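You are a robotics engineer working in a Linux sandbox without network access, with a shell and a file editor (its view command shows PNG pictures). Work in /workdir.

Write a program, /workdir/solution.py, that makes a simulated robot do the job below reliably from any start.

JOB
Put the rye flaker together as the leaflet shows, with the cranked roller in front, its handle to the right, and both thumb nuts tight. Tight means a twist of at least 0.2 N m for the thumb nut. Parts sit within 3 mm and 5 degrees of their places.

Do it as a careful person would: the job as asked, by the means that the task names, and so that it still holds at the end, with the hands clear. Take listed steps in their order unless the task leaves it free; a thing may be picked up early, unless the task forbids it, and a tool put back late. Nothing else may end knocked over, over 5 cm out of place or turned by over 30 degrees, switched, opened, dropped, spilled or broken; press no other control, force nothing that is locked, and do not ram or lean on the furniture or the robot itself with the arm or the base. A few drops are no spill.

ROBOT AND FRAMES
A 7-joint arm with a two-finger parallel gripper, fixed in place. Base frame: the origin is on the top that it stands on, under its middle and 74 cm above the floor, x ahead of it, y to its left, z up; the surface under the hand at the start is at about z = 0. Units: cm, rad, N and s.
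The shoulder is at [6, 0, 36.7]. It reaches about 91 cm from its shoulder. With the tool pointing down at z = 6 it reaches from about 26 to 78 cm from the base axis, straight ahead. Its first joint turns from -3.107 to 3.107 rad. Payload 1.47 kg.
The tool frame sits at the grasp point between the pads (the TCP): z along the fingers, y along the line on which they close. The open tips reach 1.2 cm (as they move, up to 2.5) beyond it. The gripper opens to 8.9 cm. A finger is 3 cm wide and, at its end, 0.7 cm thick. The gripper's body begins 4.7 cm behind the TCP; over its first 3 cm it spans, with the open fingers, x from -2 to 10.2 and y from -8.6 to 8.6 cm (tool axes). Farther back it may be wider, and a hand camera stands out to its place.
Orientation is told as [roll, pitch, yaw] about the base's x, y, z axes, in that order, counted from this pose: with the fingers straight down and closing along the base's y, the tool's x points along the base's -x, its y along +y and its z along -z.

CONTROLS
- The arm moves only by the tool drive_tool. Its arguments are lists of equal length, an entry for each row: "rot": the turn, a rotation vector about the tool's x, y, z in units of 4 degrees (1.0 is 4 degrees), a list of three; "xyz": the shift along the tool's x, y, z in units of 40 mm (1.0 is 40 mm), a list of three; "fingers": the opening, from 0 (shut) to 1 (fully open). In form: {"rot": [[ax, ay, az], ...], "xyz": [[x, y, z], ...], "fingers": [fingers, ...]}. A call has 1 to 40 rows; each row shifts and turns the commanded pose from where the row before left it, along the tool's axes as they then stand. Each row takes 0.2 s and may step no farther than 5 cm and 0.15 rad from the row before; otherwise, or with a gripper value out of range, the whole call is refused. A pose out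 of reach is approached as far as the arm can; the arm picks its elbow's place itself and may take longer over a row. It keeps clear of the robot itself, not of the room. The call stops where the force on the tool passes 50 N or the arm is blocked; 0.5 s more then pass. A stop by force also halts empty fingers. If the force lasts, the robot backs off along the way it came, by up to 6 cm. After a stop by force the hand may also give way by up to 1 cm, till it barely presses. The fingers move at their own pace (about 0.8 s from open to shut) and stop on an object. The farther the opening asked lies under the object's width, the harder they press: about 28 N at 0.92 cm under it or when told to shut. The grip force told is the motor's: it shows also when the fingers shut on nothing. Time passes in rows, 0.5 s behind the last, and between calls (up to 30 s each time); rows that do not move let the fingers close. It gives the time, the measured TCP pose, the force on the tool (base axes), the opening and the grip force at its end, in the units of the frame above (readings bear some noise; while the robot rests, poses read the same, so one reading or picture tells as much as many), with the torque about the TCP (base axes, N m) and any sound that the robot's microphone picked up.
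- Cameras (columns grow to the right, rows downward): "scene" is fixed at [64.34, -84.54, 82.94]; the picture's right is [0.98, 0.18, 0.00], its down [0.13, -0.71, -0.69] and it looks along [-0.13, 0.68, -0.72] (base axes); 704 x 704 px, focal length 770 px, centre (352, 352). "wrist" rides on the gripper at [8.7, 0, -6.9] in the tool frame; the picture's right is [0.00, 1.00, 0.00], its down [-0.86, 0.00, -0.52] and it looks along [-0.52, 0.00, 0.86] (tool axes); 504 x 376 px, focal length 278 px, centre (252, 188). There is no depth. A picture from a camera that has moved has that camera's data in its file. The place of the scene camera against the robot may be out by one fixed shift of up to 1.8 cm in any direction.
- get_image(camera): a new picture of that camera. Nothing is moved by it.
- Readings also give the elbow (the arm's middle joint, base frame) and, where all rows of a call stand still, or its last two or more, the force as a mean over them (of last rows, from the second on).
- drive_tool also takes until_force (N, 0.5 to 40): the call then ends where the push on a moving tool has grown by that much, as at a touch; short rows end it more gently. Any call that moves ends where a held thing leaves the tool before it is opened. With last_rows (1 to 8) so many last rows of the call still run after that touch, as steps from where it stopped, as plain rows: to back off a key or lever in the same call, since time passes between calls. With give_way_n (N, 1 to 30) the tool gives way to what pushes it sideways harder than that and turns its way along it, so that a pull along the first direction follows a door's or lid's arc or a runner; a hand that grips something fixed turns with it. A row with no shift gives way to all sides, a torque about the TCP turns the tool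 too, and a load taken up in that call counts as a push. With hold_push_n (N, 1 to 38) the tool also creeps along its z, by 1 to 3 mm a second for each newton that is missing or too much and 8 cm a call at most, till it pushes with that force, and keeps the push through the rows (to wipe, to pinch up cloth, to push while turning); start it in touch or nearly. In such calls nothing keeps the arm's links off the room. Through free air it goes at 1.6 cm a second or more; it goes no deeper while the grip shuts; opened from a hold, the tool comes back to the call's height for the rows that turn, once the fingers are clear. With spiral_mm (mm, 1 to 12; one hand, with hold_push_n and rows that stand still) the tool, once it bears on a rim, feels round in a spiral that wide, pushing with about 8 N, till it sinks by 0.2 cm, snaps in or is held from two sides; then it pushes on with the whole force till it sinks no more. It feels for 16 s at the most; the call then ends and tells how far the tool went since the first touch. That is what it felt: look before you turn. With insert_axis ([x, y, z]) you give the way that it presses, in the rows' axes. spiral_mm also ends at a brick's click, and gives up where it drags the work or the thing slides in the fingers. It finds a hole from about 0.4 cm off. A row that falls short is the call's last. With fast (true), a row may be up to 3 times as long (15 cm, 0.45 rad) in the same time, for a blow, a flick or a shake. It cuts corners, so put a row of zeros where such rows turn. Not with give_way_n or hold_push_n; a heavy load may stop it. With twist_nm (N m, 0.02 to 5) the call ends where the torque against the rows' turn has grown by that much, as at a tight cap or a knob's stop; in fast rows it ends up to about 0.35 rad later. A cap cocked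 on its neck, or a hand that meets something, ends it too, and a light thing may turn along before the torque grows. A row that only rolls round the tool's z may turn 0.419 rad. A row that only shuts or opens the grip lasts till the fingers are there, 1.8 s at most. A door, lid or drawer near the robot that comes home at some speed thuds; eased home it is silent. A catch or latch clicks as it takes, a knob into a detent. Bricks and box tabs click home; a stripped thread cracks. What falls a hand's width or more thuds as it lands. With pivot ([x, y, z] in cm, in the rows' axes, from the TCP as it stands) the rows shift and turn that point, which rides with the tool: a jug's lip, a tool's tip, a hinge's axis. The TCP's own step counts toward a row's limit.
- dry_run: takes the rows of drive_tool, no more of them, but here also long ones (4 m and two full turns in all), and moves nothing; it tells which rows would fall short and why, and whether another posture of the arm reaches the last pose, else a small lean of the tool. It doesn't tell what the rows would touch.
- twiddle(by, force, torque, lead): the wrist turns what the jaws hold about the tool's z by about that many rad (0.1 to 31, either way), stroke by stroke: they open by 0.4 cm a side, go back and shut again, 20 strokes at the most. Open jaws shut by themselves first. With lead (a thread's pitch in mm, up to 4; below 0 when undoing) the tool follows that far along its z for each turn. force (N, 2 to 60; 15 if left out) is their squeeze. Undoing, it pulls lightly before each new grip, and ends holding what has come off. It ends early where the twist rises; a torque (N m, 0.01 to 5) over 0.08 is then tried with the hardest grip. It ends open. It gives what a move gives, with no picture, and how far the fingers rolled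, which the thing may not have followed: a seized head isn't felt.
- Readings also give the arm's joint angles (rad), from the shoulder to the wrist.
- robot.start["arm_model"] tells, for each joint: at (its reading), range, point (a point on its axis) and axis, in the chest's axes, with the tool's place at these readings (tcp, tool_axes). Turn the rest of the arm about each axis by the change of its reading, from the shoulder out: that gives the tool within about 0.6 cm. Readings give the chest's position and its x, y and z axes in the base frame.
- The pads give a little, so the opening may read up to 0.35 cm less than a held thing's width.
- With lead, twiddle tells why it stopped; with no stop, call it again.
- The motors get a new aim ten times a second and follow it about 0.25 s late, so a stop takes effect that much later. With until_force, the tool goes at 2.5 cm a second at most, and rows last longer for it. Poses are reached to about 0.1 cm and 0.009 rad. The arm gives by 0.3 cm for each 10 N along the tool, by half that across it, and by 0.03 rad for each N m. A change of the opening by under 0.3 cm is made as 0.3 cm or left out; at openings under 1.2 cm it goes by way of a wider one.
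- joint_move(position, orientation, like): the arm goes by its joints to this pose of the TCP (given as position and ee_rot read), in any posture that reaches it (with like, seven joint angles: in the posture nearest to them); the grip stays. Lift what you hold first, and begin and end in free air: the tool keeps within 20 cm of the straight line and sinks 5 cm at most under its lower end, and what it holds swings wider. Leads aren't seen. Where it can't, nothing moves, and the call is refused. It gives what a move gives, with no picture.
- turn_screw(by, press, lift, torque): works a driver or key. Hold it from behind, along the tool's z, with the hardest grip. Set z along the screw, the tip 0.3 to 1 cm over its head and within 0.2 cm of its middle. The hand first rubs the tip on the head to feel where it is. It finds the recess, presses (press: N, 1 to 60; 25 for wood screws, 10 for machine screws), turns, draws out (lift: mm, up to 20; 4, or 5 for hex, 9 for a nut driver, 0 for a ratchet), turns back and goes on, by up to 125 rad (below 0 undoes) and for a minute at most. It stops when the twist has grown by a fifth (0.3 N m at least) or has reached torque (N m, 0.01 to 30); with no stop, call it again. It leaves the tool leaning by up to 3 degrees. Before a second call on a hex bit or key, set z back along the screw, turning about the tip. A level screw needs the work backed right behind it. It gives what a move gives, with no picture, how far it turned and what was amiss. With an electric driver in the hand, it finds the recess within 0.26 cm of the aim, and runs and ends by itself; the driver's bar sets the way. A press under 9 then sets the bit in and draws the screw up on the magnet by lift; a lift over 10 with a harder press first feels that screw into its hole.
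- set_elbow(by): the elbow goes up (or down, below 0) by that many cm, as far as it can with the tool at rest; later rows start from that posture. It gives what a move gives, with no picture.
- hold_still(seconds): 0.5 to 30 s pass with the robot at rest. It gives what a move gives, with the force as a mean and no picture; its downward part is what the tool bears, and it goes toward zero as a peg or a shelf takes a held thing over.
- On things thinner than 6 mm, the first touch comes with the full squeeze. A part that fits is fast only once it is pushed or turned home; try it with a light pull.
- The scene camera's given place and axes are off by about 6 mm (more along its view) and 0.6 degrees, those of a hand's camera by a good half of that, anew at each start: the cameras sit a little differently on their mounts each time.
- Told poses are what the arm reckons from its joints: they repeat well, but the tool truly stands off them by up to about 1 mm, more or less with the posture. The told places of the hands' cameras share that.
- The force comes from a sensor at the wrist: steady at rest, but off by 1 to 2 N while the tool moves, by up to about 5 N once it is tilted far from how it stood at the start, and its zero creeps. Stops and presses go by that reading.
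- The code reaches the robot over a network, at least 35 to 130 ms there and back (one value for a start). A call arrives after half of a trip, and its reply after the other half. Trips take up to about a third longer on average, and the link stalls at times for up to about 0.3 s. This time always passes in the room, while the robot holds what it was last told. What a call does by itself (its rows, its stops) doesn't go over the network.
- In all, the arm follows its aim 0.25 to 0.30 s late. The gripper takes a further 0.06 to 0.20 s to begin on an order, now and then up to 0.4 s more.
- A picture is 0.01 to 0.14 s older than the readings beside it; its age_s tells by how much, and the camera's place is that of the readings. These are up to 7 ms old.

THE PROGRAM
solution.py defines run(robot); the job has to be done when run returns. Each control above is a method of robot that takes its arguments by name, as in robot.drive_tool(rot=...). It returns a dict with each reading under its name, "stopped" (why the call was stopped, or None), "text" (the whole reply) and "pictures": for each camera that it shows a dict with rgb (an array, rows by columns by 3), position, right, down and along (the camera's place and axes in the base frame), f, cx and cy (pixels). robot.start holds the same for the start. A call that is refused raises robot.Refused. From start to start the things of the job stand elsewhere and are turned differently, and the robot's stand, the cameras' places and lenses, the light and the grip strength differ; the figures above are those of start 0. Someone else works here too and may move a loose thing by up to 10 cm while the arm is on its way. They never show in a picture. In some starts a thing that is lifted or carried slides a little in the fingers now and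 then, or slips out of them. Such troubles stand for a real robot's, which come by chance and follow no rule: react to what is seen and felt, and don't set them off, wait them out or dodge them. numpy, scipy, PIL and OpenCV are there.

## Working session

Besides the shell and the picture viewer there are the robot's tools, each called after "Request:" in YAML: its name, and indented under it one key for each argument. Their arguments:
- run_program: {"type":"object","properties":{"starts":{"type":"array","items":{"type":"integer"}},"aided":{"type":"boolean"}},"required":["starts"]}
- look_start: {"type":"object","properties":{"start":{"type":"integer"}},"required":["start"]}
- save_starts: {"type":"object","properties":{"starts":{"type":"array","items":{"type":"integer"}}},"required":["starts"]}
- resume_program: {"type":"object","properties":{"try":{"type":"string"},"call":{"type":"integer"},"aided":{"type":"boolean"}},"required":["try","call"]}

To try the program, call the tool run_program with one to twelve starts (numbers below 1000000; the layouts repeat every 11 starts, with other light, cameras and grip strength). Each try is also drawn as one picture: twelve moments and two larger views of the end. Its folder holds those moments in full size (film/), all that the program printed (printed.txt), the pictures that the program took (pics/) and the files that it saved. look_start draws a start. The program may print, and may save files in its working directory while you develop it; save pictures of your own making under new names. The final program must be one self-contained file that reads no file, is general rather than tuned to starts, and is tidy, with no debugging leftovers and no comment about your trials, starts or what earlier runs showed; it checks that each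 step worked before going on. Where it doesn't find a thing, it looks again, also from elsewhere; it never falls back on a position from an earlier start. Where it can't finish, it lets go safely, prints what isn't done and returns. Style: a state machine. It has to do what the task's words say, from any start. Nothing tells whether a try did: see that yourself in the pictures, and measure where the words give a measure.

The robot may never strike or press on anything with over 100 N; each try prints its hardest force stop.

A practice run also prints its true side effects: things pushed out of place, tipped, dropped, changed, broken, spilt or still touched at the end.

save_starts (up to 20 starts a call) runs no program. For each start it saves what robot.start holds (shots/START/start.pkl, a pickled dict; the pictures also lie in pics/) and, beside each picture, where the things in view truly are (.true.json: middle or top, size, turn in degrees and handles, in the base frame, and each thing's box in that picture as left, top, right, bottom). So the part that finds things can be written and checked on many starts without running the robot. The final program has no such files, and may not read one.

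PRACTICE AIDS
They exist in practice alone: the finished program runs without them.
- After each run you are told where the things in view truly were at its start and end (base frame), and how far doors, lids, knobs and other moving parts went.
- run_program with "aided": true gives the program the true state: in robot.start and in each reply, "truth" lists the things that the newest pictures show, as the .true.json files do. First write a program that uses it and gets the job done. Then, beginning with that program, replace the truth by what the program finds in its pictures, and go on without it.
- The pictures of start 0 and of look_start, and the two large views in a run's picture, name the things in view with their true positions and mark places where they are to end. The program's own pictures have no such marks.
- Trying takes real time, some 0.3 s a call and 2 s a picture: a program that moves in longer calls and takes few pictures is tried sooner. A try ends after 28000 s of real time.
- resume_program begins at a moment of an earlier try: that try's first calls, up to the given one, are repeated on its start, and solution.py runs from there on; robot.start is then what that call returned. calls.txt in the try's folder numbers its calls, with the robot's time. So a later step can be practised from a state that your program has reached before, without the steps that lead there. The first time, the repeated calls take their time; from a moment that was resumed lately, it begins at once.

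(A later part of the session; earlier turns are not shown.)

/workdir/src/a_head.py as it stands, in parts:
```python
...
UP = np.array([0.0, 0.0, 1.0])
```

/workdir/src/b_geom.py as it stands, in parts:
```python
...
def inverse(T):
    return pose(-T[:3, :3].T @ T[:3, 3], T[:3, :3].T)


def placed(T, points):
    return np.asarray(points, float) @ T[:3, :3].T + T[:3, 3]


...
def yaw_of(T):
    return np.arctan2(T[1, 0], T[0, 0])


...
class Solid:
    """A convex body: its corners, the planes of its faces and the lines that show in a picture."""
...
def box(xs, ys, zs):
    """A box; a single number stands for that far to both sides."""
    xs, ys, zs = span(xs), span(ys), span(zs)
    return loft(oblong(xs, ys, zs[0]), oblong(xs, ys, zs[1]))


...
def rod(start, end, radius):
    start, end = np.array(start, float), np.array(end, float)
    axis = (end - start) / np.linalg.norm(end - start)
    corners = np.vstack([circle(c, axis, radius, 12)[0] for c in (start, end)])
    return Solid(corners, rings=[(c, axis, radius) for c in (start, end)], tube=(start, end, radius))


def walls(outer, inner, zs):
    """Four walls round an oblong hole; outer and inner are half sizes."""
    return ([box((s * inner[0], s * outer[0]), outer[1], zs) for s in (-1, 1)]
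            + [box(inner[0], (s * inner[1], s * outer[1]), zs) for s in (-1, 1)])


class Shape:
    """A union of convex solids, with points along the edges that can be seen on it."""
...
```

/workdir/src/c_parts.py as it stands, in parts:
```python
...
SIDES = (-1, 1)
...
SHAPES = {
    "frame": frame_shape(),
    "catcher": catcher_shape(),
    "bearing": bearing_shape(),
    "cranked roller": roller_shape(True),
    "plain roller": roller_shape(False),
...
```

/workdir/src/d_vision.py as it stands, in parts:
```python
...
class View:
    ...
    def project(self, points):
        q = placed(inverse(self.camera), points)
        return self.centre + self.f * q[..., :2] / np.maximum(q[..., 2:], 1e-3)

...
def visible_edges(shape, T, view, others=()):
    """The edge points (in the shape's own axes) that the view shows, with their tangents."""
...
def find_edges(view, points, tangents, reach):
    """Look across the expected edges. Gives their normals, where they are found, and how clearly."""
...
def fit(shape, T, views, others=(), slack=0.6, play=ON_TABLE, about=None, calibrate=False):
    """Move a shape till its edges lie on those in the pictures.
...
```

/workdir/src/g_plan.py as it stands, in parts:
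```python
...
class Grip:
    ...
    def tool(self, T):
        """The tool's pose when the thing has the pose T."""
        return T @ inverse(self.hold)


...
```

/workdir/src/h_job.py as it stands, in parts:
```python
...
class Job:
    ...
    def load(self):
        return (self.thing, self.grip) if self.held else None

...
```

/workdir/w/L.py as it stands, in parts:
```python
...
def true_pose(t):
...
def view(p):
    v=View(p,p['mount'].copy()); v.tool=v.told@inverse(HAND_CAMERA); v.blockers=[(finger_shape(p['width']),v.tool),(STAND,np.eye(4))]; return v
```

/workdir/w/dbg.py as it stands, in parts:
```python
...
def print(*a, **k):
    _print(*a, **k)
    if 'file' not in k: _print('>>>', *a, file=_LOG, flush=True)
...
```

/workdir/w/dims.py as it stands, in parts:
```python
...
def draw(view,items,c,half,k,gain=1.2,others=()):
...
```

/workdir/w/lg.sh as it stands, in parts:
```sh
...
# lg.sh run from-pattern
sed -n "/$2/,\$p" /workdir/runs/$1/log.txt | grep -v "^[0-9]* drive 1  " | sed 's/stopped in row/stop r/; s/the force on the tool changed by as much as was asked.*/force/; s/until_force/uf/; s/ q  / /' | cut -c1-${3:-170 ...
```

```bash
cd /workdir && for r in 016_start2 016_start9 016_start3; do echo "#### $r"; awk '/^== (insert|screw|slide)/{f=1} /^== (release|check|push|recover)/{f=0} f||/degrees off|hold ERR/' runs/$r/log.txt | grep -v "^[0-9]* drive 1  " | sed 's/stopped in row/stop r/; s/the force on the tool changed by as much as was asked.*/force/; s/{.until_force.: /uf/; s/ q  / /; s/ t [0-9.]* / /; s/ w [0-9.]* [0-9.]*//' | awk '/hold ERR/{h=$0;next} /^==/{print $2,$3,h;next} {print}' | cut -c1-230; done
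```

```text
#### 016_start2
slide catcher     hold ERR [ 0.07 -0.03  0.02] -0.1 tilt 0.1/0
94 drive 7 uf3.0} [61.39  5.93  4.28] F [-0.7 -0.1  0.3] stop r 7: force
95 drive 1 uf7.0} [61.28  5.93  4.33] F [ 0.1 -0.2 -1.3]  
98 drive 7  [61.31  5.83 11.39] F [-0.4  0.  -0.3]  
catcher: 0.05 cm and 0.1 degrees off its seat, score 0.73
insert bearing     hold ERR [ 0.07  0.12 -0.01] -0.2 tilt 0.0/0
124 drive 17 uf5.0} [60.51 -4.88  9.3 ] F [-0.3  0.  -2.6] stop r 17: force
bearing: 0.10 cm and 0.1 degrees off its seat, score 0.95
insert bearing     hold ERR [ 0.   -0.01 -0.07] -0.2 tilt 0.0/0
147 drive 17 uf5.0} [52.83 -0.63 14.57] F [-0.3  0.2 -2.3] stop r 4: force
148 drive 3  [52.81 -0.62 14.38] F [ 0.   0.1 -2.7]  
149 drive 2  [52.71 -0.46 14.73] F [ 0.2 -0.2 -2.7]  
150 drive 16 uf5.0} [52.75 -0.51 14.64] F [ 0.7 -1.8 -1.4] stop r 3: force
151 drive 3  [52.76 -0.53 14.63] F [-0.2 -1.7  1.6]  
152 drive 2  [52.7 -0.5 14.7] F [ 0.2 -0.2 -2.6]  
153 drive 16 uf5.0} [52.75 -0.61 11.13] F [ 1.8 -1.2 -3.6] stop r 11: force
154 drive 3  [52.77 -0.56 11.14] F [ 2.  -1.9 -2.1]  
155 drive 2  [52.8  -0.58 11.35] F [ 1. -1. -3.]  
156 drive 7 uf5.0} [52.81 -0.57  9.26] F [-0.2 -0.2 -2.8] stop r 7: force
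bearing: 0.12 cm and 0.3 degrees off its seat, score 0.96
insert cranked     hold ERR [-0.05  0.06 -0.06] -0.5 tilt 0.0/0
180 drive 6 uf5.0} [57.64 -0.95  9.42] F [-0.7 -0.3 -1.8] stop r 6: force
cranked roller: 0.08 cm and 0.1 degrees off its seat, score 0.81
insert plain     hold ERR [0.04 0.02 0.  ] -0.1 tilt 0.0/9
203 drive 6 uf5.0} [55.64 -4.58 11.91] F [-0.4  0.1 -3. ] stop r 6: force
plain roller: 0.15 cm and 0.2 degrees off its seat, score 0.89
insert keeper     hold ERR [ 0.06  0.04 -0.02] 0.1 tilt 0.0/0
226 drive 9 uf5.0} [60.54 -4.79 12.19] F [-0.2  0.4  0.2] stop r 9: force
keeper: 0.01 cm and 0.0 degrees off its seat, score 0.87
insert keeper     hold ERR [ 0.03  0.   -0.04] -0.3 tilt 0.0/2
249 drive 9 uf5.0} [52.74 -0.78 12.34] F [0.5 0.8 0.2] stop r 9: force
250 drive 3  [52.75 -0.78 12.33] F [-1.1  2.8  4. ]  
251 drive 2  [52.68 -0.76 12.54] F [ 2.   1.  -0.9]  
252 drive 3 uf5.0} [52.7  -0.73 12.34] F [0.5 1.1 0.5] stop r 3: force
253 drive 3  [52.72 -0.73 12.33] F [-1.4  1.5  4.4]  
254 drive 2  [52.7  -0.73 12.54] F [ 2.4  0.4 -0.9]  
255 drive 3 uf5.0} [52.7  -0.75 12.32] F [0.8 0.5 0.4] stop r 3: force
256 drive 3  [52.7  -0.74 12.32] F [1.1 0.4 3.6]  
257 drive 2  [52.7  -0.74 12.43] F [ 1.9  0.5 -1.1]  
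258 drive 3 uf5.0} [52.7  -0.74 12.32] F [0.2 0.3 0.3] stop r 3: force
259 drive 3  [52.72 -0.73 12.3 ] F [-1.5  1.   4.3]  
260 drive 2  [52.69 -0.75 12.48] F [ 2.3 -0.1 -0.9]  
261 drive 3 uf5.0} [52.69 -0.74 12.28] F [0.6 0.  0.4] stop r 3: force
keeper: 0.01 cm and 0.1 degrees off its seat, score 0.87
insert panel     hold ERR [-0.15 -0.03 -0.01] 0.4 tilt 0.0/0
284 drive 17 uf5.0} [59.16  1.64 17.88] F [-0.8  0.7 -0.3] stop r 3: force
285 drive 3  [59.18  1.66 17.89] F [-2.9  0.8  3.5]  
286 drive 2  [59.15  1.65 18.05] F [-0.4  0.5 -0.5]  
287 drive 16 uf5.0} [59.1   1.65 17.8 ] F [-1.   0.6 -0.5] stop r 3: force
288 drive 3  [59.11  1.66 17.71] F [-1.1  0.3  0. ]  
289 drive 2  [59.13  1.76 18.02] F [-0.5  0.4 -0.5]  
290 drive 16 uf5.0} [59.1   1.66 17.76] F [-0.7  0.  -0.7] stop r 3: force
291 drive 3  [59.11  1.74 17.69] F [-1.  -1.6 -0.1]  
292 drive 2  [59.1   1.77 17.99] F [-0.4  0.4 -0.4]  
293 drive 16 uf5.0} [59.1   1.64 12.44] F [-0.7  0.1  0.9] stop r 16: force
panel: 0.02 cm and 1.1 degrees off its seat, score 0.91
insert panel     hold ERR [-0.09  0.02 -0.12] 0.4 tilt 0.0/0
316 drive 17 uf5.0} [54.39 -7.16 17.8 ] F [-0.3  0.6 -0.8] stop r 4: force
317 drive 3  [54.38 -7.17 17.58] F [-0.3  0.2 -0.4]  
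318 drive 2  [54.29 -7.04 17.99] F [-0.1  0.5 -0.7]  
319 drive 16 uf5.0} [54.26 -7.08 12.42] F [-0.9 -0.5  0.2] stop r 16: force
panel: 0.04 cm and 0.3 degrees off its seat, score 0.89
insert plate     hold ERR [ 0.11  0.02 -0.12] -0.6 tilt 0.2/0
343 drive 8 uf5.0} [56.81 -2.44 15.31] F [-0.5  0.8 -2. ] stop r 8: force
plate: 0.10 cm and 0.2 degrees off its seat, score 0.77
screw nut     hold ERR [ 0.09  0.08 -0.03] -12.1 tilt 0.0/0
367 drive 9 uf3.0} [62.98 -0.42 15.88] F [-0.2  0.  -0.2] stop r 8: force
368 picture 77
nut touched 0.6226078020027739 [ 0.03  0.54 -0.04  1.81  0.03  0.8   2.04]
369 twidd 0 {'by': 22.0, 'force': 20, 'torque': 0.35, 'lead': 0.8} [63.02 -0.38 15.66] F [-0.3  0.6 -0.5]  {'fingers rolled': 16.93, 'strokes': 6}
   TEXT fingers rolled: 16.93 | strokes: 6 [-0.08, -0.06, 0.0]
 twiddled 0.40260780200277324 3.011
370 picture 78
371 twidd 0 {'by': 22.0, 'force': 20, 'torque': 0.35, 'lead': 0.8} [62.96 -0.37 15.32] F [0.  0.6 0.2]  {'fingers rolled': 15.708, 'strokes': 6}
   TEXT fingers rolled: 15.708 | strokes: 6 [-0.08, -0.02, 0.0]
 twiddled 0.06260780200277338 2.99
372 picture 79
373 twidd 0 {'by': 22.0, 'force': 20, 'torque': 0.35, 'lead': 0.8} [62.95 -0.35 15.23] F [ 0.1  0.7 -0.1] the twist at the wrist rose to the torque asked for {'fingers rolled': 13.16, 'strokes': 7}
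   TEXT fingers rolled: 13.16 | strokes: 7 | stopped: the twist at the wrist rose to the torque asked for [-0.09, -0.01, -0.01]
 twiddled -0.027392197997226475 0.665
374 picture 80
377 drive 7  [62.94 -0.35 22.25] F [0.  0.6 0. ]  
nut: 0.10 cm and 0.3 degrees off its seat, score 0.85
screw nut     hold ERR [ 0.08  0.05 -0.09] 0.5 tilt 0.0/0
398 drive 9 uf3.0} [50.28 -5.12 16.46] F [-0.5  0.9  0.3] stop r 5: force
399 picture 86
nut touched 1.2281262122047423 [ 0.16  0.2  -0.27  2.33  0.09  0.62  2.42]
400 twidd 0 {'by': 22.0, 'force': 20, 'torque': 0.35, 'lead': 0.8} [50.21 -5.1  16.22] F [0.1 1.1 0. ]  {'fingers rolled': 16.057, 'strokes': 6}
   TEXT fingers rolled: 16.057 | strokes: 6 [-0.14, -0.02, -0.01]
 twiddled 0.9881262122047403 2.759
401 picture 87
402 twidd 0 {'by': 22.0, 'force': 20, 'torque': 0.35, 'lead': 0.8} [50.29 -5.13 16.06] F [ 0.2  0.8 -0.1]  {'fingers rolled': 15.708, 'strokes': 6}
   TEXT fingers rolled: 15.708 | strokes: 6 [-0.11, -0.01, -0.01]
 twiddled 0.8281262122047401 2.742
403 picture 88
404 twidd 0 {'by': 22.0, 'force': 20, 'torque': 0.35, 'lead': 0.8} [50.23 -5.07 15.94] F [ 0.4  0.9 -0.2] the twist at the wrist rose to the torque asked for {'fingers rolled': 6.493, 'strokes': 5}
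   TEXT fingers rolled: 6.493 | strokes: 5 | stopped: the twist at the wrist rose to the torque asked for [-0.13, 0.03, 0.0]
 twiddled 0.7081262122047409 0.225
405 picture 89
408 drive 7  [50.25 -5.09 22.98] F [ 0.8  1.2 -0.2]  
nut: 0.22 cm and 0.6 degrees off its seat, score 0.92
insert hopper     hold ERR [0.02 0.11 0.04] -0.2 tilt 0.0/0
428 drive 6 uf5.0} [56.69 -2.7  19.24] F [0.3 1.1 0.3] stop r 6: force
hopper: 0.10 cm and 0.4 degrees off its seat, score 0.62
#### 016_start9
slide catcher     hold ERR [ 0.05 -0.2   0.02] 0.3 tilt 0.0/0
64 drive 7 uf3.0} [ 27.3  -30.39   4.23] F [ 0.2 -0.3 -0.2] stop r 7: force
65 drive 12 uf7.0} [ 31.79 -26.59   4.32] F [-1.8  1.3 -1. ]  
68 drive 7  [ 31.84 -26.54  11.34] F [ 0.1  0.1 -0.5]  
catcher: 0.09 cm and 0.3 degrees off its seat, score 0.71
insert bearing     hold ERR [ 0.06 -0.01 -0.04] 0.4 tilt 0.0/0
109 drive 17 uf5.0} [ 36.49 -16.99   9.28] F [ 0.   0.1 -2.8] stop r 17: force
bearing: 0.17 cm and 0.2 degrees off its seat, score 0.96
insert bearing     hold ERR [ 0.1  -0.16  0.02] 0.5 tilt 0.0/0
133 drive 17 uf5.0} [ 42.03 -23.81   9.28] F [ 0.3 -0.2 -2.9] stop r 17: force
bearing: 0.18 cm and 0.4 degrees off its seat, score 0.92
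insert cranked     hold ERR [ 0.02 -0.04 -0.02] 0.4 tilt 0.0/0
156 drive 6 uf5.0} [ 37.82 -21.66   9.56] F [ 0.2  0.  -3.8] stop r 6: force
cranked roller: 0.18 cm and 0.4 degrees off its seat, score 0.72
insert plain     hold ERR [0.07 0.03 0.01] 0.3 tilt 0.0/9
179 drive 6 uf5.0} [ 41.46 -18.7   11.98] F [ 0.5  0.3 -2.9] stop r 6: force
plain roller: 0.19 cm and 0.2 degrees off its seat, score 0.85
insert keeper     hold ERR [ 0.11 -0.05 -0.04] 0.2 tilt 0.5/0
203 drive 9 uf5.0} [ 36.58 -16.92  12.21] F [-0.4  0.2  0.7] stop r 9: force
keeper: 0.02 cm and 0.3 degrees off its seat, score 0.93
insert keeper     hold ERR [ 0.06 -0.19  0.06] 0.1 tilt 0.3/0
226 drive 9 uf5.0} [ 41.84 -24.09  15.  ] F [-0.8  0.   1.2] stop r 4: force
227 drive 3  [ 41.76 -24.02  14.78] F [-1.2 -0.9  0.3]  
228 drive 2  [ 41.81 -24.12  15.13] F [-0.1  0.3  0.3]  
229 drive 8 uf5.0} [ 41.79 -24.06  14.89] F [-0.5  0.4  0.2] stop r 3: force
230 drive 3  [ 41.78 -24.07  14.72] F [-0.6  0.1  0.2]  
231 drive 2  [ 41.72 -23.89  15.09] F [-0.4 -0.1  0.4]  
232 drive 8 uf5.0} [ 41.72 -24.02  12.66] F [ 1.  -2.5  0.7] stop r 8: force
keeper: 0.06 cm and 0.1 degrees off its seat, score 0.99
insert panel     hold ERR [-0.1   0.07 -0.02] 0.2 tilt 0.3/0
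256 drive 17 uf5.0} [ 35.51 -23.6   12.49] F [-0.1 -0.1  0. ] stop r 17: force
panel: 0.02 cm and 0.8 degrees off its seat, score 0.92
insert panel     hold ERR [-0.14  0.02  0.03] 0.2 tilt 0.0/0
279 drive 17 uf5.0} [ 43.28 -17.2   12.53] F [-0.2 -0.2  0.8] stop r 17: force
panel: 0.03 cm and 0.2 degrees off its seat, score 0.94
insert plate     hold ERR [ 0.05 -0.05  0.01] 0.6 tilt 0.0/0
302 drive 8 uf5.0} [ 39.34 -20.36  15.1 ] F [ 0.4 -0.4 -2.5] stop r 8: force
plate: 0.08 cm and 0.6 degrees off its seat, score 0.74
screw nut     hold ERR [ 0.05 -0.18  0.  ] 14.0 tilt 0.0/0
326 drive 9 uf3.0} [ 32.66 -20.05  16.49] F [-0.2  0.3  0.3] stop r 5: force
327 picture 69
nut touched 1.164519210608077 [-0.62 -0.13 -0.02  2.73 -0.02  0.55  1.83]
328 twidd 0 {'by': 22.0, 'force': 20, 'torque': 0.35, 'lead': 0.8} [ 32.52 -20.09  16.22] F [ 0.2 -0.2  0.3]  {'fingers rolled': 16.581, 'strokes': 6}
   TEXT fingers rolled: 16.581 | strokes: 6 [0.06, 0.01, 0.0]
 twiddled 0.8945192106080775 2.681
329 picture 70
330 twidd 0 {'by': 22.0, 'force': 20, 'torque': 0.35, 'lead': 0.8} [ 32.56 -20.08  15.9 ] F [ 0.5 -0.1  0.2]  {'fingers rolled': 15.708, 'strokes': 6}
   TEXT fingers rolled: 15.708 | strokes: 6 [0.03, 0.07, 0.0]
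 twiddled 0.574519210608079 2.712
331 picture 71
332 twidd 0 {'by': 22.0, 'force': 20, 'torque': 0.35, 'lead': 0.8} [ 32.55 -20.03  15.74] F [ 0.6 -0.2  0.4] it turns too hard, or the strokes slip, at about 0.33 N m {'fingers rolled': 7.418, 'strokes': 5}
   TEXT fingers rolled: 7.418 | strokes: 5 | stopped: it turns too hard, or the strokes slip, at about 0.33 N m [0.04, 0.08, 0.0]
 twiddled 0.41451921060807884 1.316
333 picture 72
336 drive 7  [ 32.59 -20.07  22.76] F [0.3 0.1 0.1]  
nut: 0.20 cm and 0.5 degrees off its seat, score 0.93
screw nut     hold ERR [ 0.1  -0.08 -0.05] 4.2 tilt 0.2/0
356 drive 9 uf3.0} [ 46.12 -20.62  15.91] F [ 0.5 -0.1  0.4] stop r 8: force
357 picture 78
nut touched 0.4978298851676559 [-0.45  0.22 -0.03  2.31  0.01  0.61 -0.64]
358 twidd 0 {'by': 22.0, 'force': 20, 'torque': 0.35, 'lead': 0.8} [ 46.14 -20.58  15.65] F [ 0.6 -0.3  0.3]  {'fingers rolled': 19.722, 'strokes': 7}
   TEXT fingers rolled: 19.722 | strokes: 7 [0.07, 0.09, -0.01]
 twiddled 0.23782988516765613 3.06
359 picture 79
360 twidd 0 {'by': 22.0, 'force': 20, 'torque': 0.35, 'lead': 0.8} [ 46.18 -20.63  15.4 ] F [ 0.7 -0.3  0.4]  {'fingers rolled': 15.708, 'strokes': 6}
   TEXT fingers rolled: 15.708 | strokes: 6 [0.07, 0.11, -0.01]
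 twiddled -0.01217011483234387 3.058
361 picture 80
362 twidd 0 {'by': 22.0, 'force': 20, 'torque': 0.35, 'lead': 0.8} [ 46.09 -20.61  15.27] F [1.3 0.1 0.5] the twist at the wrist rose to the torque asked for {'fingers rolled': 8.43, 'strokes': 8}
   TEXT fingers rolled: 8.43 | strokes: 8 | stopped: the twist at the wrist rose to the torque asked for [0.0, 0.19, -0.01]
 twiddled -0.14217011483234465 -0.279
363 picture 81
366 drive 7  [ 46.12 -20.56  22.24] F [ 1.3 -0.3  0.3]  
nut: 0.04 cm and 0.3 degrees off its seat, score 0.89
insert hopper     hold ERR [ 0.09 -0.16 -0.03] 0.5 tilt 0.0/0
404 drive 6 uf5.0} [ 39.31 -20.29  20.39] F [ 0.9  0.1 -0.5] stop r 4: force
405 drive 3  [ 39.31 -20.31  20.17] F [ 2.3 -2.1 -0.9]  
406 drive 2  [ 39.29 -20.31  20.48] F [ 1.2  0.2 -0.3]  
407 drive 5 uf5.0} [ 39.38 -20.37  19.17] F [ 0.9 -0.3  0.8] stop r 5: force
hopper: 0.14 cm and 0.3 degrees off its seat, score 0.62
#### 016_start3
slide catcher     hold ERR [-0.13 -0.04 -0.05] 1.0 tilt 0.0/0
88 drive 7 uf3.0} [24.26 35.97  4.54] F [ 0.3 -0.3 -0.1] stop r 7: force
89 drive 12 uf7.0} [29.82 34.29  4.66] F [ 0.  -0.2 -1. ]  
92 drive 7  [29.83 34.3  11.62] F [-0.1  0.  -0.2]  
catcher: 0.06 cm and 0.2 degrees off its seat, score 0.73
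insert bearing     hold ERR [-0.11 -0.09 -0.04] -0.1 tilt 0.0/0
119 drive 17 uf5.0} [40.52 35.82 14.57] F [ 0.2 -0.1 -2.3] stop r 4: force
120 drive 3  [40.51 35.8  14.53] F [-1.5 -1.3  1.7]  
121 drive 2  [40.51 35.8  14.72] F [ 0.2 -0.1 -2.7]  
122 drive 16 uf5.0} [40.51 35.81 14.51] F [ 0.3 -0.2 -2.8] stop r 3: force
123 drive 3  [40.51 35.82 14.34] F [ 0.2  0.1 -2.6]  
124 drive 2  [40.42 35.98 14.73] F [ 0.7 -0.5 -2.1]  
125 drive 16 uf5.0} [40.45 35.95 14.7 ] F [ 0.5 -0.5 -2.3] stop r 3: force
126 drive 3  [40.45 35.98 14.7 ] F [ 0.5 -2.7  1.9]  
127 drive 2  [40.43 35.98 14.8 ] F [ 0.3 -0.2 -2.8]  
128 drive 16 uf5.0} [40.49 35.92 14.65] F [ 0.3 -0.3 -2.5] stop r 3: force
129 drive 3  [40.5  35.89 14.61] F [-0.9 -2.3  1.9]  
130 drive 2  [40.37 35.84 14.79] F [ 0.2 -0.2 -2.8]  
131 drive 16 uf5.0} [40.47 35.83 14.56] F [ 0.4 -0.2 -2.6] stop r 3: force
132 drive 3  [40.45 35.83 14.4 ] F [ 2.7 -0.7 -1.7]  
133 drive 2  [40.42 35.83 14.71] F [ 0.2  0.  -2.8]  
134 drive 16 uf5.0} [40.49 35.82  9.59] F [ 0.3  0.2 -2.3] stop r 16: force
135 drive 3  [40.5  35.82  9.57] F [ 0.1 -0.9  2.1]  
136 drive 2  [40.48 35.81  9.66] F [ 0.8  2.6 -3.7]  
137 drive 3 uf5.0} [40.51 35.81  9.6 ] F [ 0.3  1.4 -2.2] stop r 3: force
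138 drive 3  [40.54 35.8   9.58] F [-1.   2.3  1.9]  
139 drive 2  [40.53 35.79  9.6 ] F [ 0.7  3.4 -3.3]  
140 drive 3 uf5.0} [40.53 35.8   9.59] F [ 0.6  2.3 -1.6] stop r 3: force
141 drive 3  [40.54 35.8   9.58] F [0.2 0.  2.3]  
142 drive 2  [40.53 35.81  9.62] F [-0.3  3.4 -3.1]  
143 drive 3 uf5.0} [40.53 35.8   9.59] F [ 0.3  2.8 -1.8] stop r 2: force
144 drive 3  [40.55 35.8   9.57] F [-2.5  1.5  2.4]  
145 drive 2  [40.53 35.8   9.6 ] F [ 0.9  3.5 -3.8]  
146 drive 3 uf5.0} [40.53 35.8   9.59] F [ 0.6  1.5 -2. ] stop r 3: force
147 drive 3  [40.54 35.8   9.58] F [-1.   2.3  1.6]  
148 drive 2  [40.53 35.79  9.59] F [ 1.1  3.3 -4.2]  
149 drive 3 uf5.0} [40.53 35.8   9.59] F [ 0.5  2.1 -2.2] stop r 3: force
150 drive 3  [40.54 35.8   9.58] F [ 0.1 -0.2  2. ]  
151 drive 2  [40.49 35.8   9.63] F [ 3.1  1.8 -4.2]  
152 drive 3 uf5.0} [40.5  35.81  9.59] F [ 1.9  1.2 -2.6] stop r 3: force
153 drive 3  [40.5  35.81  9.59] F [ 2.8 -1.   1.1]  
154 drive 2  [40.5  35.81  9.63] F [ 2.4  1.2 -4. ]  
>>> trouble: the bearing stops 0.4 cm over its seat
```

```bash
cd /workdir && tail -32 runs/016_start10/log.txt | grep -v "^[0-9]* drive 1  " | cut -c1-170; echo; tail -22 runs/016_start5/log.txt | grep -v "^[0-9]* drive 1  "| cut -c1-170; echo; tail -16 runs/016_start7/log.txt | cut -c1-170; python3 w/show.py 016_start2 26,27 1.5; grep -n "catcher" runs/016_start*/log.txt | grep "among\|measure" | cut -c1-150
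```

```text
162 drive 7  t 274.2 [44.54  0.91 16.32] F [ 0.9 -0.2 -0.5] w 2.56 0.1 q   {'stops so far': 1}
== check bearing bearing
163 picture 30
    fit frame score 0.90 d [-0. -0.  0.] r [-0.01  0.01  0.01]
    frame [46.56  4.81 -0.04] -118.39 ERR [-0.04 -0.05 -0.04] -0.4 tilt 0.1/0
    fit bearing score 0.92 d [-0.   -0.03 -0.03] r [-0.14  0.07 -0.02]
bearing: 0.04 cm and 0.2 degrees off its seat, score 0.92
== choose bearing bearing
== plan cranked roller bearing
    grip pitch -20 w 3.0 cost 1.35 park False at [22.83 -5.13  7.77]
== reach cranked roller cranked roller
166 joint 0  t 281.6 [24.14 -8.43 17.62] F [ 1.1  0.2 -0.7] w 4.96 0.0 q [-0.6 -0.4 -0.1  2.9  0.2  1.   0.4]  {'stops so far': 1}
167 picture 31
    measure rest True [-0.08 -0.05 -0.  ] 0.2 ERR [-0.05  0.09 -0.04] -0.5 tilt 0.0/0
    fit cranked roller score 0.70 d [ 0.05  0.01 -0.01] r [-0.    0.01 -0.02]
    measure cranked roller True [-0.1  -0.07 -0.01] 0.2 ERR [-0.03 -0.12 -0.01] -0.5 tilt 0.0/0
== take cranked roller cranked roller
168 drive 2  t 283.1 [23.69 -7.7  15.22] F [ 0.8  0.2 -0.5] w 4.96 0.1 q   {'stops so far': 1}
169 drive 9 {'until_force': 5.0} t 285.5 [23.19 -6.32 10.99] F [ 1.1 -0.1 -0.4] w 4.96 0.0 q   {'stops so far': 1}
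171 drive 2  t 287.6 [23.19 -6.33 10.99] F [ 0.9 -0.1 -0.3] w 3.0 28.2 q   {'stops so far': 1}
172 picture 32
    fit cranked roller score 0.79 d [-0.03  0.02  0.06] r [ 0.01 -0.32 -0.  ]
    fit cranked roller score 0.82 d [-0.05  0.02  0.1 ] r [-0.1  -0.14  0.01]
173 drive 4  t 289.1 [23.16 -6.19 14.97] F [ 0.9  0.  -5.1] w 3.0 27.9 q   {'stops so far': 1}
== carry cranked roller cranked roller
>>> trouble: no free way
== recover cranked roller cranked roller
== give_up cranked roller cranked roller
>>> not done: cranked roller, plain roller, keeper, keeper, panel, panel, plate, nut, nut, hopper

    frame [ 32.62 -40.8    0.02] 96.44 ERR [0.06 0.03 0.02] -0.6 tilt 0.0/0
86 drive 14  t 158.3 [ 42.28 -39.76   6.22] F [-0.4  0.2 -1.2] w 5.6 23.2 q   
87 picture 21
    fit catcher score 0.40 d [-0.07 -0.01 -0.  ] r [-0.04 -0.55 -0.  ]
    fit catcher score 0.34 d [-0.04  0.01 -0.07] r [-0.07 -0.25 -0.06]
    slid px 0.8
    hold ERR [0.07 0.13 0.03] -0.5 tilt 0.0/0
    frame [ 32.62 -40.8    0.02] 96.44 ERR [0.06 0.03 0.02] -0.6 tilt 0.0/0
88 drive 3  t 159.7 [ 42.27 -39.78   5.8 ] F [-0.2  0.  -1.1] w 5.6 22.9 q   
== slide catcher catcher
89 drive 7 {'until_force': 3.0} t 161.9 [ 42.36 -39.77   4.25] F [-0.8  0.5  0.3] w 5.6 22.4 q  stopped in row 7: the force on the tool changed by as much as was asked; t
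90 drive 1 {'until_force': 7.0} t 162.7 [ 42.31 -39.73   4.34] F [-0.4  0.1 -1.2] w 5.6 22.5 q   
93 drive 7  t 166.7 [ 42.34 -39.74  11.36] F [-0.2  0.1 -0.2] w 6.52 0.1 q   
== push catcher catcher
>>> trouble: no room to push the catcher
== recover catcher catcher
95 drive 2  t 169.0 [ 42.33 -39.75  15.35] F [-0.1  0.2 -0.3] w 7.64 0.1 q   
== plan catcher catcher
    grip pitch 0 w 5.6 cost 0.00 park False at [ 40.28 -39.93   1.32]

    frame [ 54.48 -31.81   0.  ] 177.7 ERR [0.02 0.08 0.01] -0.3 tilt 0.1/0
79 drive 14  t 151.6 [ 55.17 -16.03   6.18] F [ 0.5 -0.2 -0.7] w 5.6 20.8 q   
80 picture 19
    fit catcher score 0.52 d [-0.04 -0.01  0.01] r [ 0.05 -0.18  0.  ]
    fit catcher score 0.49 d [ 0.04 -0.02 -0.05] r [ 0.1  -0.07  0.13]
    slid px 0.4
    hold ERR [ 0.06  0.32 -0.02] -0.5 tilt 0.0/0
    frame [ 54.48 -31.81   0.  ] 177.7 ERR [0.02 0.08 0.01] -0.3 tilt 0.1/0
81 drive 3  t 153.0 [ 55.13 -16.03   5.83] F [ 0.5  0.  -0.8] w 5.6 21.3 q   
== slide catcher catcher
82 drive 7 {'until_force': 3.0} t 155.2 [ 55.16 -16.05   4.22] F [ 0.4 -0.1  0.5] w 5.6 21.0 q  stopped in row 7: the force on the tool changed by as much as was asked; t
83 drive 12 {'until_force': 7.0} t 156.9 [ 54.98 -17.62   4.27] F [ 0.4  0.1 -1. ] w 5.6 20.9 q  stopped in row 6: the force on the tool changed by as much as was asked; 
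>>> trouble: the catcher does not go between its rails
== recover catcher catcher
== give_up catcher catcher
>>> not done: catcher, bearing, bearing, cranked roller, plain roller, keeper, keeper, panel, panel, plate, nut, nut, hopper
runs/016_start10/log.txt:56:    among catcher 0.83 [76.09 30.9   0.  ]
runs/016_start10/log.txt:75:    measure catcher True [-0.18 -0.06 -0.02] 0.3 ERR [ 0.05  0.11 -0.01] 0.0 tilt 0.0/0
runs/016_start10/log.txt:111:    measure catcher True [-0.11  0.   -0.02] 0.1 ERR [-0.01  0.13 -0.02] -0.6 tilt 0.0/0
runs/016_start2/log.txt:58:    among catcher 0.83 [45.27 10.91  0.01]
runs/016_start2/log.txt:106:    measure catcher True [ 0.09  0.05 -0.01] 0.1 ERR [ 0.02 -0.09 -0.  ] 0.5 tilt 0.0/0
runs/016_start3/log.txt:55:    among catcher 0.80 [47.69 65.65 -0.  ]
runs/016_start3/log.txt:100:    measure catcher True [-0.09 -0.06 -0.01] 0.2 ERR [-0.05  0.1  -0.02] 0.6 tilt 0.0/0
runs/016_start5/log.txt:62:    among catcher 0.77 [ 65.05 -51.51   0.01]
runs/016_start5/log.txt:82:    among catcher 0.72 [ 64.93 -51.34   0.01]
runs/016_start5/log.txt:83:    measure catcher True [-0.12  0.17 -0.  ] 0.4 ERR [0.   0.07 0.01] -0.1 tilt 0.0/0
runs/016_start5/log.txt:114:    among catcher 0.72 [62.96 -4.   -0.01]
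runs/016_start5/log.txt:115:    measure catcher True [-0.02 -0.01 -0.01] 0.3 ERR [ 0.02  0.05 -0.01] 0.2 tilt 0.0/0
runs/016_start7/log.txt:55:    among catcher 0.79 [ 74.94 -29.27  -0.  ]
runs/016_start7/log.txt:75:    among catcher 0.60 [ 74.92 -29.15  -0.02]
runs/016_start7/log.txt:76:    measure catcher True [-0.02  0.11 -0.02] 0.3 ERR [-0.18  0.12 -0.02] -0.8 tilt 0.0/0
runs/016_start7/log.txt:107:    among catcher 0.74 [53.92 -2.08 -0.02]
runs/016_start7/log.txt:108:    measure catcher True [-0.1  -0.09 -0.02] 0.3 ERR [-0.13  0.32 -0.02] -1.0 tilt 0.0/0
runs/016_start9/log.txt:56:    among catcher 0.82 [39.13 17.72  0.02]
runs/016_start9/log.txt:74:    among catcher 0.71 [38.97 17.94  0.  ]
runs/016_start9/log.txt:75:    measure catcher True [-0.15  0.22 -0.01] 0.1 ERR [-0.12 -0.05  0.  ] 0.0 tilt 0.0/0
```

View /workdir/w/a.png

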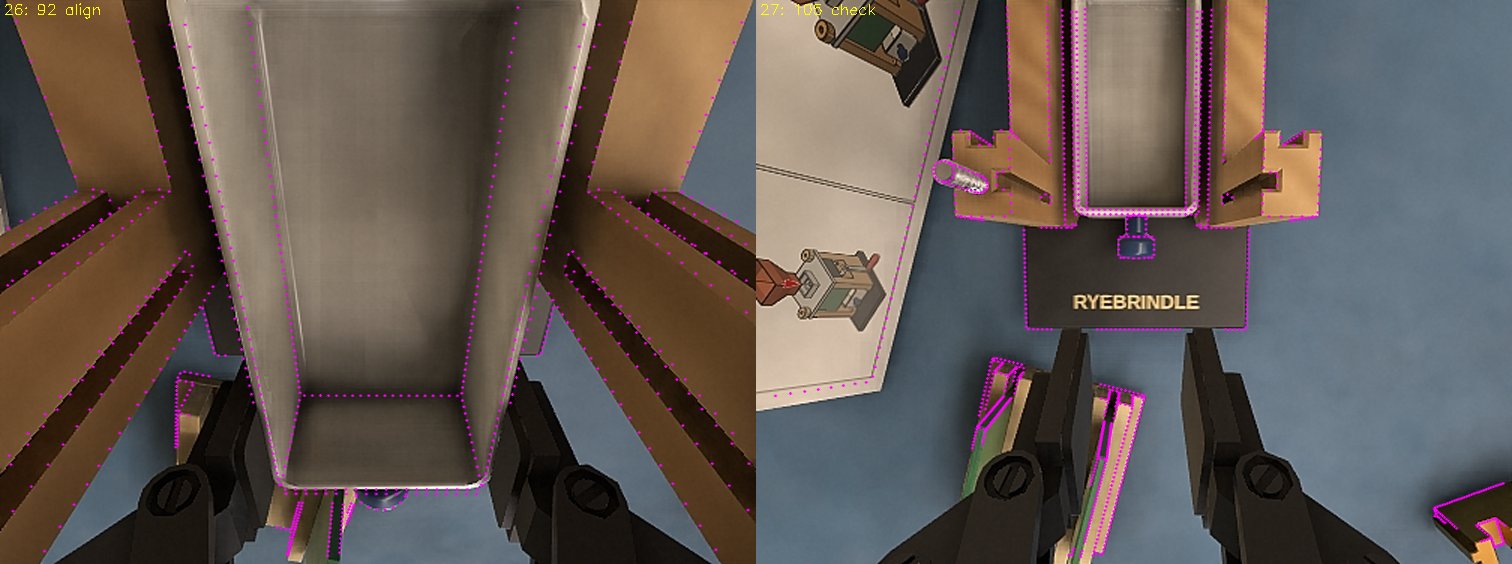

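```bash
cd /workdir && cat > w/t21.py <<'E'
exec(open('/workdir/w/L.py').read())
data=[]
for run in sorted(glob.glob('runs/01[3-6]_start*')):
    run=run[5:]
    try: sh=load(run+'/')
    except Exception: continue
    for i,p in enumerate(sh):
        if p['state'] in ('reach','take','check') and p['truth']:
            c=[t for t in p['truth'] if t['name']=='enamel catcher']
            if c and p['state']!='check':
                T=true_pose(c[0])[1]; v=view(p)
                if np.linalg.norm(T[:3,3]-v.tool[:3,3])<13: data.append((run,i,p['state'],T,v))
print(len(data))
groups={'rim long':[((s*2.8,-4.7,3.4),(s*2.8,4.7,3.4)) for s in SIDES],'rim short':[((-2,s*5.5,3.4),(2,s*5.5,3.4)) for s in SIDES],
 'in long':[((s*2.6,-4.7,3.4),(s*2.6,4.7,3.4)) for s in SIDES],'in short':[((-2,s*5.3,3.4),(2,s*5.3,3.4)) for s in SIDES],
 'floor long':[((s*2.6,-4.7,.2),(s*2.6,4.7,.2)) for s in SIDES],'floor short':[((-2,s*5.3,.2),(2,s*5.3,.2)) for s in SIDES],
 'foot long':[((s*2.8,-4.7,0),(s*2.8,4.7,0)) for s in SIDES],'foot short':[((-2,s*5.5,0),(2,s*5.5,0)) for s in SIDES],
 'corner':[((s*2.8,k*5.5,.4),(s*2.8,k*5.5,3)) for s in SIDES for k in SIDES]}
base=SHAPES['catcher']
import copy
for g,lines in groups.items():
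    S=copy.copy(base); S.solids=base.solids[:5]
    S.points=np.vstack([np.linspace(a,b,20) for a,b in lines]); S.tangents=np.vstack([np.tile((np.array(b)-a)/np.linalg.norm(np.array(b)-a),(20,1)) for a,b in lines])
    out=[]
    for run,i,st,T,v in data:
        P,t=visible_edges(S,T,v)
        if len(P)<8: continue
        W=placed(T,P); n,tg,cl=find_edges(v,W,t@T[:3,:3].T,7); miss=np.sum(n*(tg-v.project(W)),1)
        o=P*(1,1,0); o=o-t*np.sum(o*t,1)[:,None]; o/=np.linalg.norm(o,axis=1,keepdims=True)
        rate=np.sum(n*(v.project(placed(T,P+.01*o))-v.project(W)),1)/.01
        ok=(cl>.3)&(abs(rate)>5)
        out.append((np.median(miss[ok]/rate[ok]) if ok.sum()>4 else np.nan,cl.mean()))
    out=np.array(out); print(g,len(out),'outward',np.nanpercentile(out[:,0],[20,50,80]),'clear',np.percentile(out[:,1],[20,50,80]))
ims=[draw(v,[],T[:3,3]+1.5*UP,130,1.45) for run,i,st,T,v in data if st=='reach'][:8]
cv2.imwrite('w/a.png',np.vstack([np.hstack(ims[:4]),np.hstack(ims[4:])]))
E
python3 w/t21.py
```

```text
48
rim long 38 outward [-0.02 -0.01  0.01] clear [1. 1. 1.]
rim short 44 outward [-0.16 -0.08  0.01] clear [0.99 1.   1.  ]
in long 44 outward [0.08 0.13 0.17] clear [0.98 1.   1.  ]
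in short 44 outward [0.02 0.05 0.13] clear [1. 1. 1.]
floor long 44 outward [-0.06 -0.03  0.02] clear [0.56 0.79 0.96]
floor short 43 outward [-0.06  0.    0.16] clear [0.55 0.85 0.94]
foot long 3 outward [nan nan nan] clear [0.03 0.03 0.03]
foot short 25 outward [-0.21 -0.13 -0.05] clear [0.93 0.99 1.  ]
corner 27 outward [-0.2  -0.16 -0.03] clear [0.59 0.9  1.  ]
numpy/lib/_nanfunctions_impl.py:1406: RuntimeWarning: All-NaN slice encountered
  return _nanquantile_unchecked(
```

View /workdir/w/a.png

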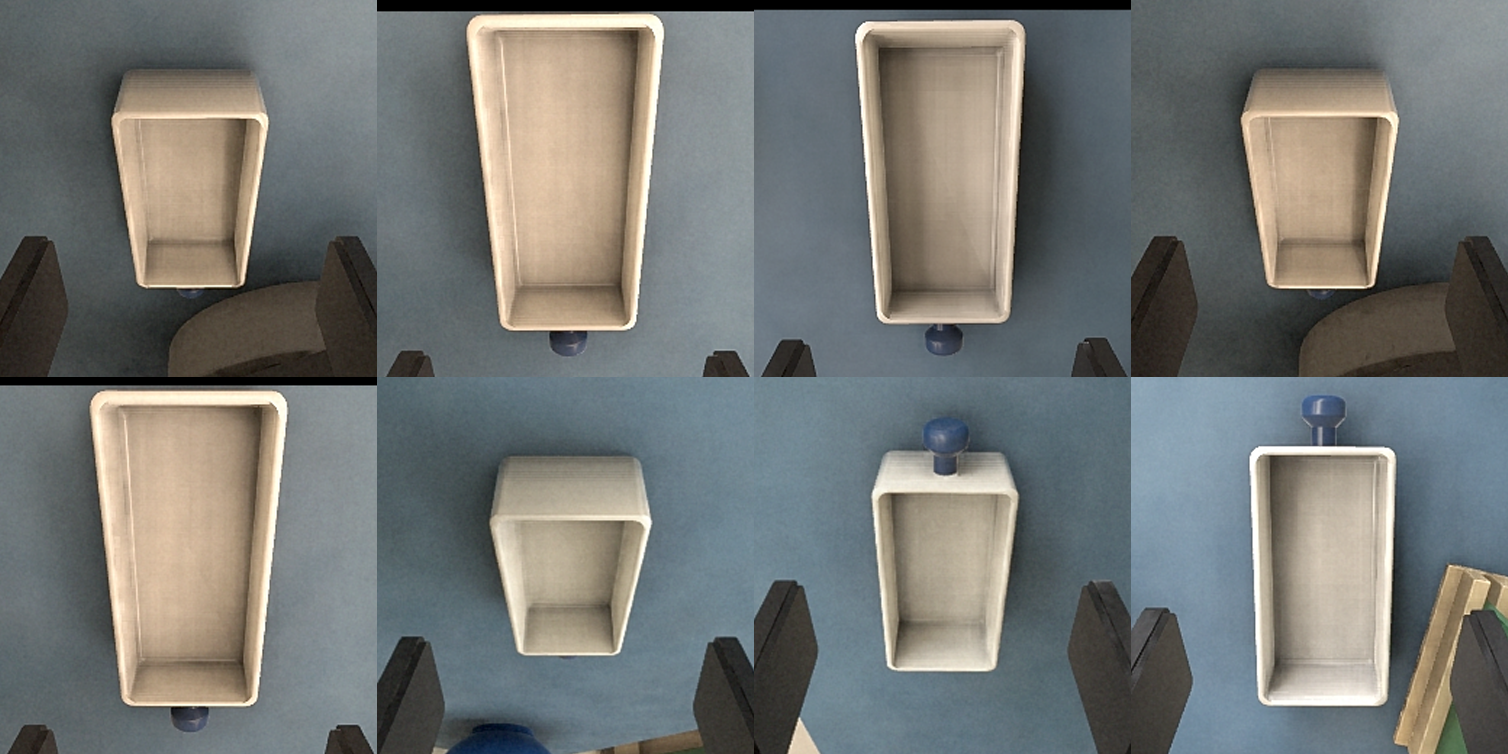

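```bash
cd /workdir && cat > w/t22.py <<'E'
exec(open('/workdir/w/t21.py').read().split('groups=')[0])
def cs(r=0.12,wall=0.2,foot=0.13,inner=True):
    knob = [rod((0, -5.5, 1.8), (0, -6.5, 1.8), 0.47), rod((0, -6.5, 1.8), (0, -7.4, 1.8), 0.87)]
    x,y,z=2.8-r,5.5-r,3.4-r
    rim=[rod((s*x,-4.9,z),(s*x,4.9,z),r) for s in SIDES]+[rod((-2.2,s*y,z),(2.2,s*y,z),r) for s in SIDES]
    sides=walls((2.78,5.48),(2.8-2*r+.02,5.5-2*r+.02),(0.4,z))
    floor=box(2.8-foot,5.5-foot,(0,0.4))
    lines=[(np.array(a),np.array(b)) for s in SIDES for a,b in (((s*(2.8-foot),-4.9,0),(s*(2.8-foot),4.9,0)),((-2.2,s*(5.5-foot),0),(2.2,s*(5.5-foot),0)))]
    return Shape([Solid(s.corners,tube=s.tube) for s in rim+sides]+[Solid(floor.corners,lines)]+knob)
for name,S in [('old',SHAPES['catcher'])]+[((r,f),cs(r,foot=f)) for r in (0.1,0.125,0.15) for f in (0.1,0.15,0.2)]:
    out=[]
    for run,i,st,T,v in data:
        U,sc=fit(S,T,[v],(),0.5); out.append((st=='reach',sc,*(inverse(T)@U)[:2,3],np.degrees(yaw_of(inverse(T)@U))))
    out=np.array(out); print(name,'score reach',np.percentile(out[out[:,0]==1,1],[0,20,50]),'take',np.percentile(out[out[:,0]==0,1],[0,20,50]),'err',out[out[:,0]==1,2:].mean(0),out[out[:,0]==1,2:].std(0))
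E
python3 w/t22.py
```

```text
48
old score reach [0.6  0.64 0.71] take [0.   0.49 0.55] err [-0.02  0.03  0.05] [0.08 0.14 0.5 ]
(0.1, 0.1) score reach [0.66 0.76 0.8 ] take [0.   0.46 0.59] err [-0.01  0.04  0.02] [0.08 0.11 0.5 ]
(0.1, 0.15) score reach [0.66 0.75 0.79] take [0.   0.44 0.53] err [-0.01  0.04  0.01] [0.08 0.11 0.5 ]
(0.1, 0.2) score reach [0.66 0.74 0.79] take [0.   0.44 0.51] err [-0.01  0.04  0.02] [0.08 0.12 0.5 ]
(0.125, 0.1) score reach [0.64 0.72 0.82] take [0.   0.37 0.55] err [-0.    0.05 -0.02] [0.08 0.1  0.53]
(0.125, 0.15) score reach [0.64 0.72 0.8 ] take [0.   0.36 0.53] err [-0.    0.05 -0.02] [0.08 0.09 0.53]
(0.125, 0.2) score reach [0.64 0.7  0.8 ] take [0.   0.36 0.52] err [-0.    0.05 -0.02] [0.08 0.09 0.53]
(0.15, 0.1) score reach [0.53 0.64 0.7 ] take [0.   0.31 0.47] err [-0.    0.04  0.01] [0.08 0.09 0.55]
(0.15, 0.15) score reach [0.52 0.64 0.69] take [0.   0.29 0.48] err [-0.    0.05  0.01] [0.08 0.09 0.55]
(0.15, 0.2) score reach [0.51 0.64 0.68] take [0.   0.29 0.46] err [-0.    0.05  0.02] [0.08 0.09 0.55]
```

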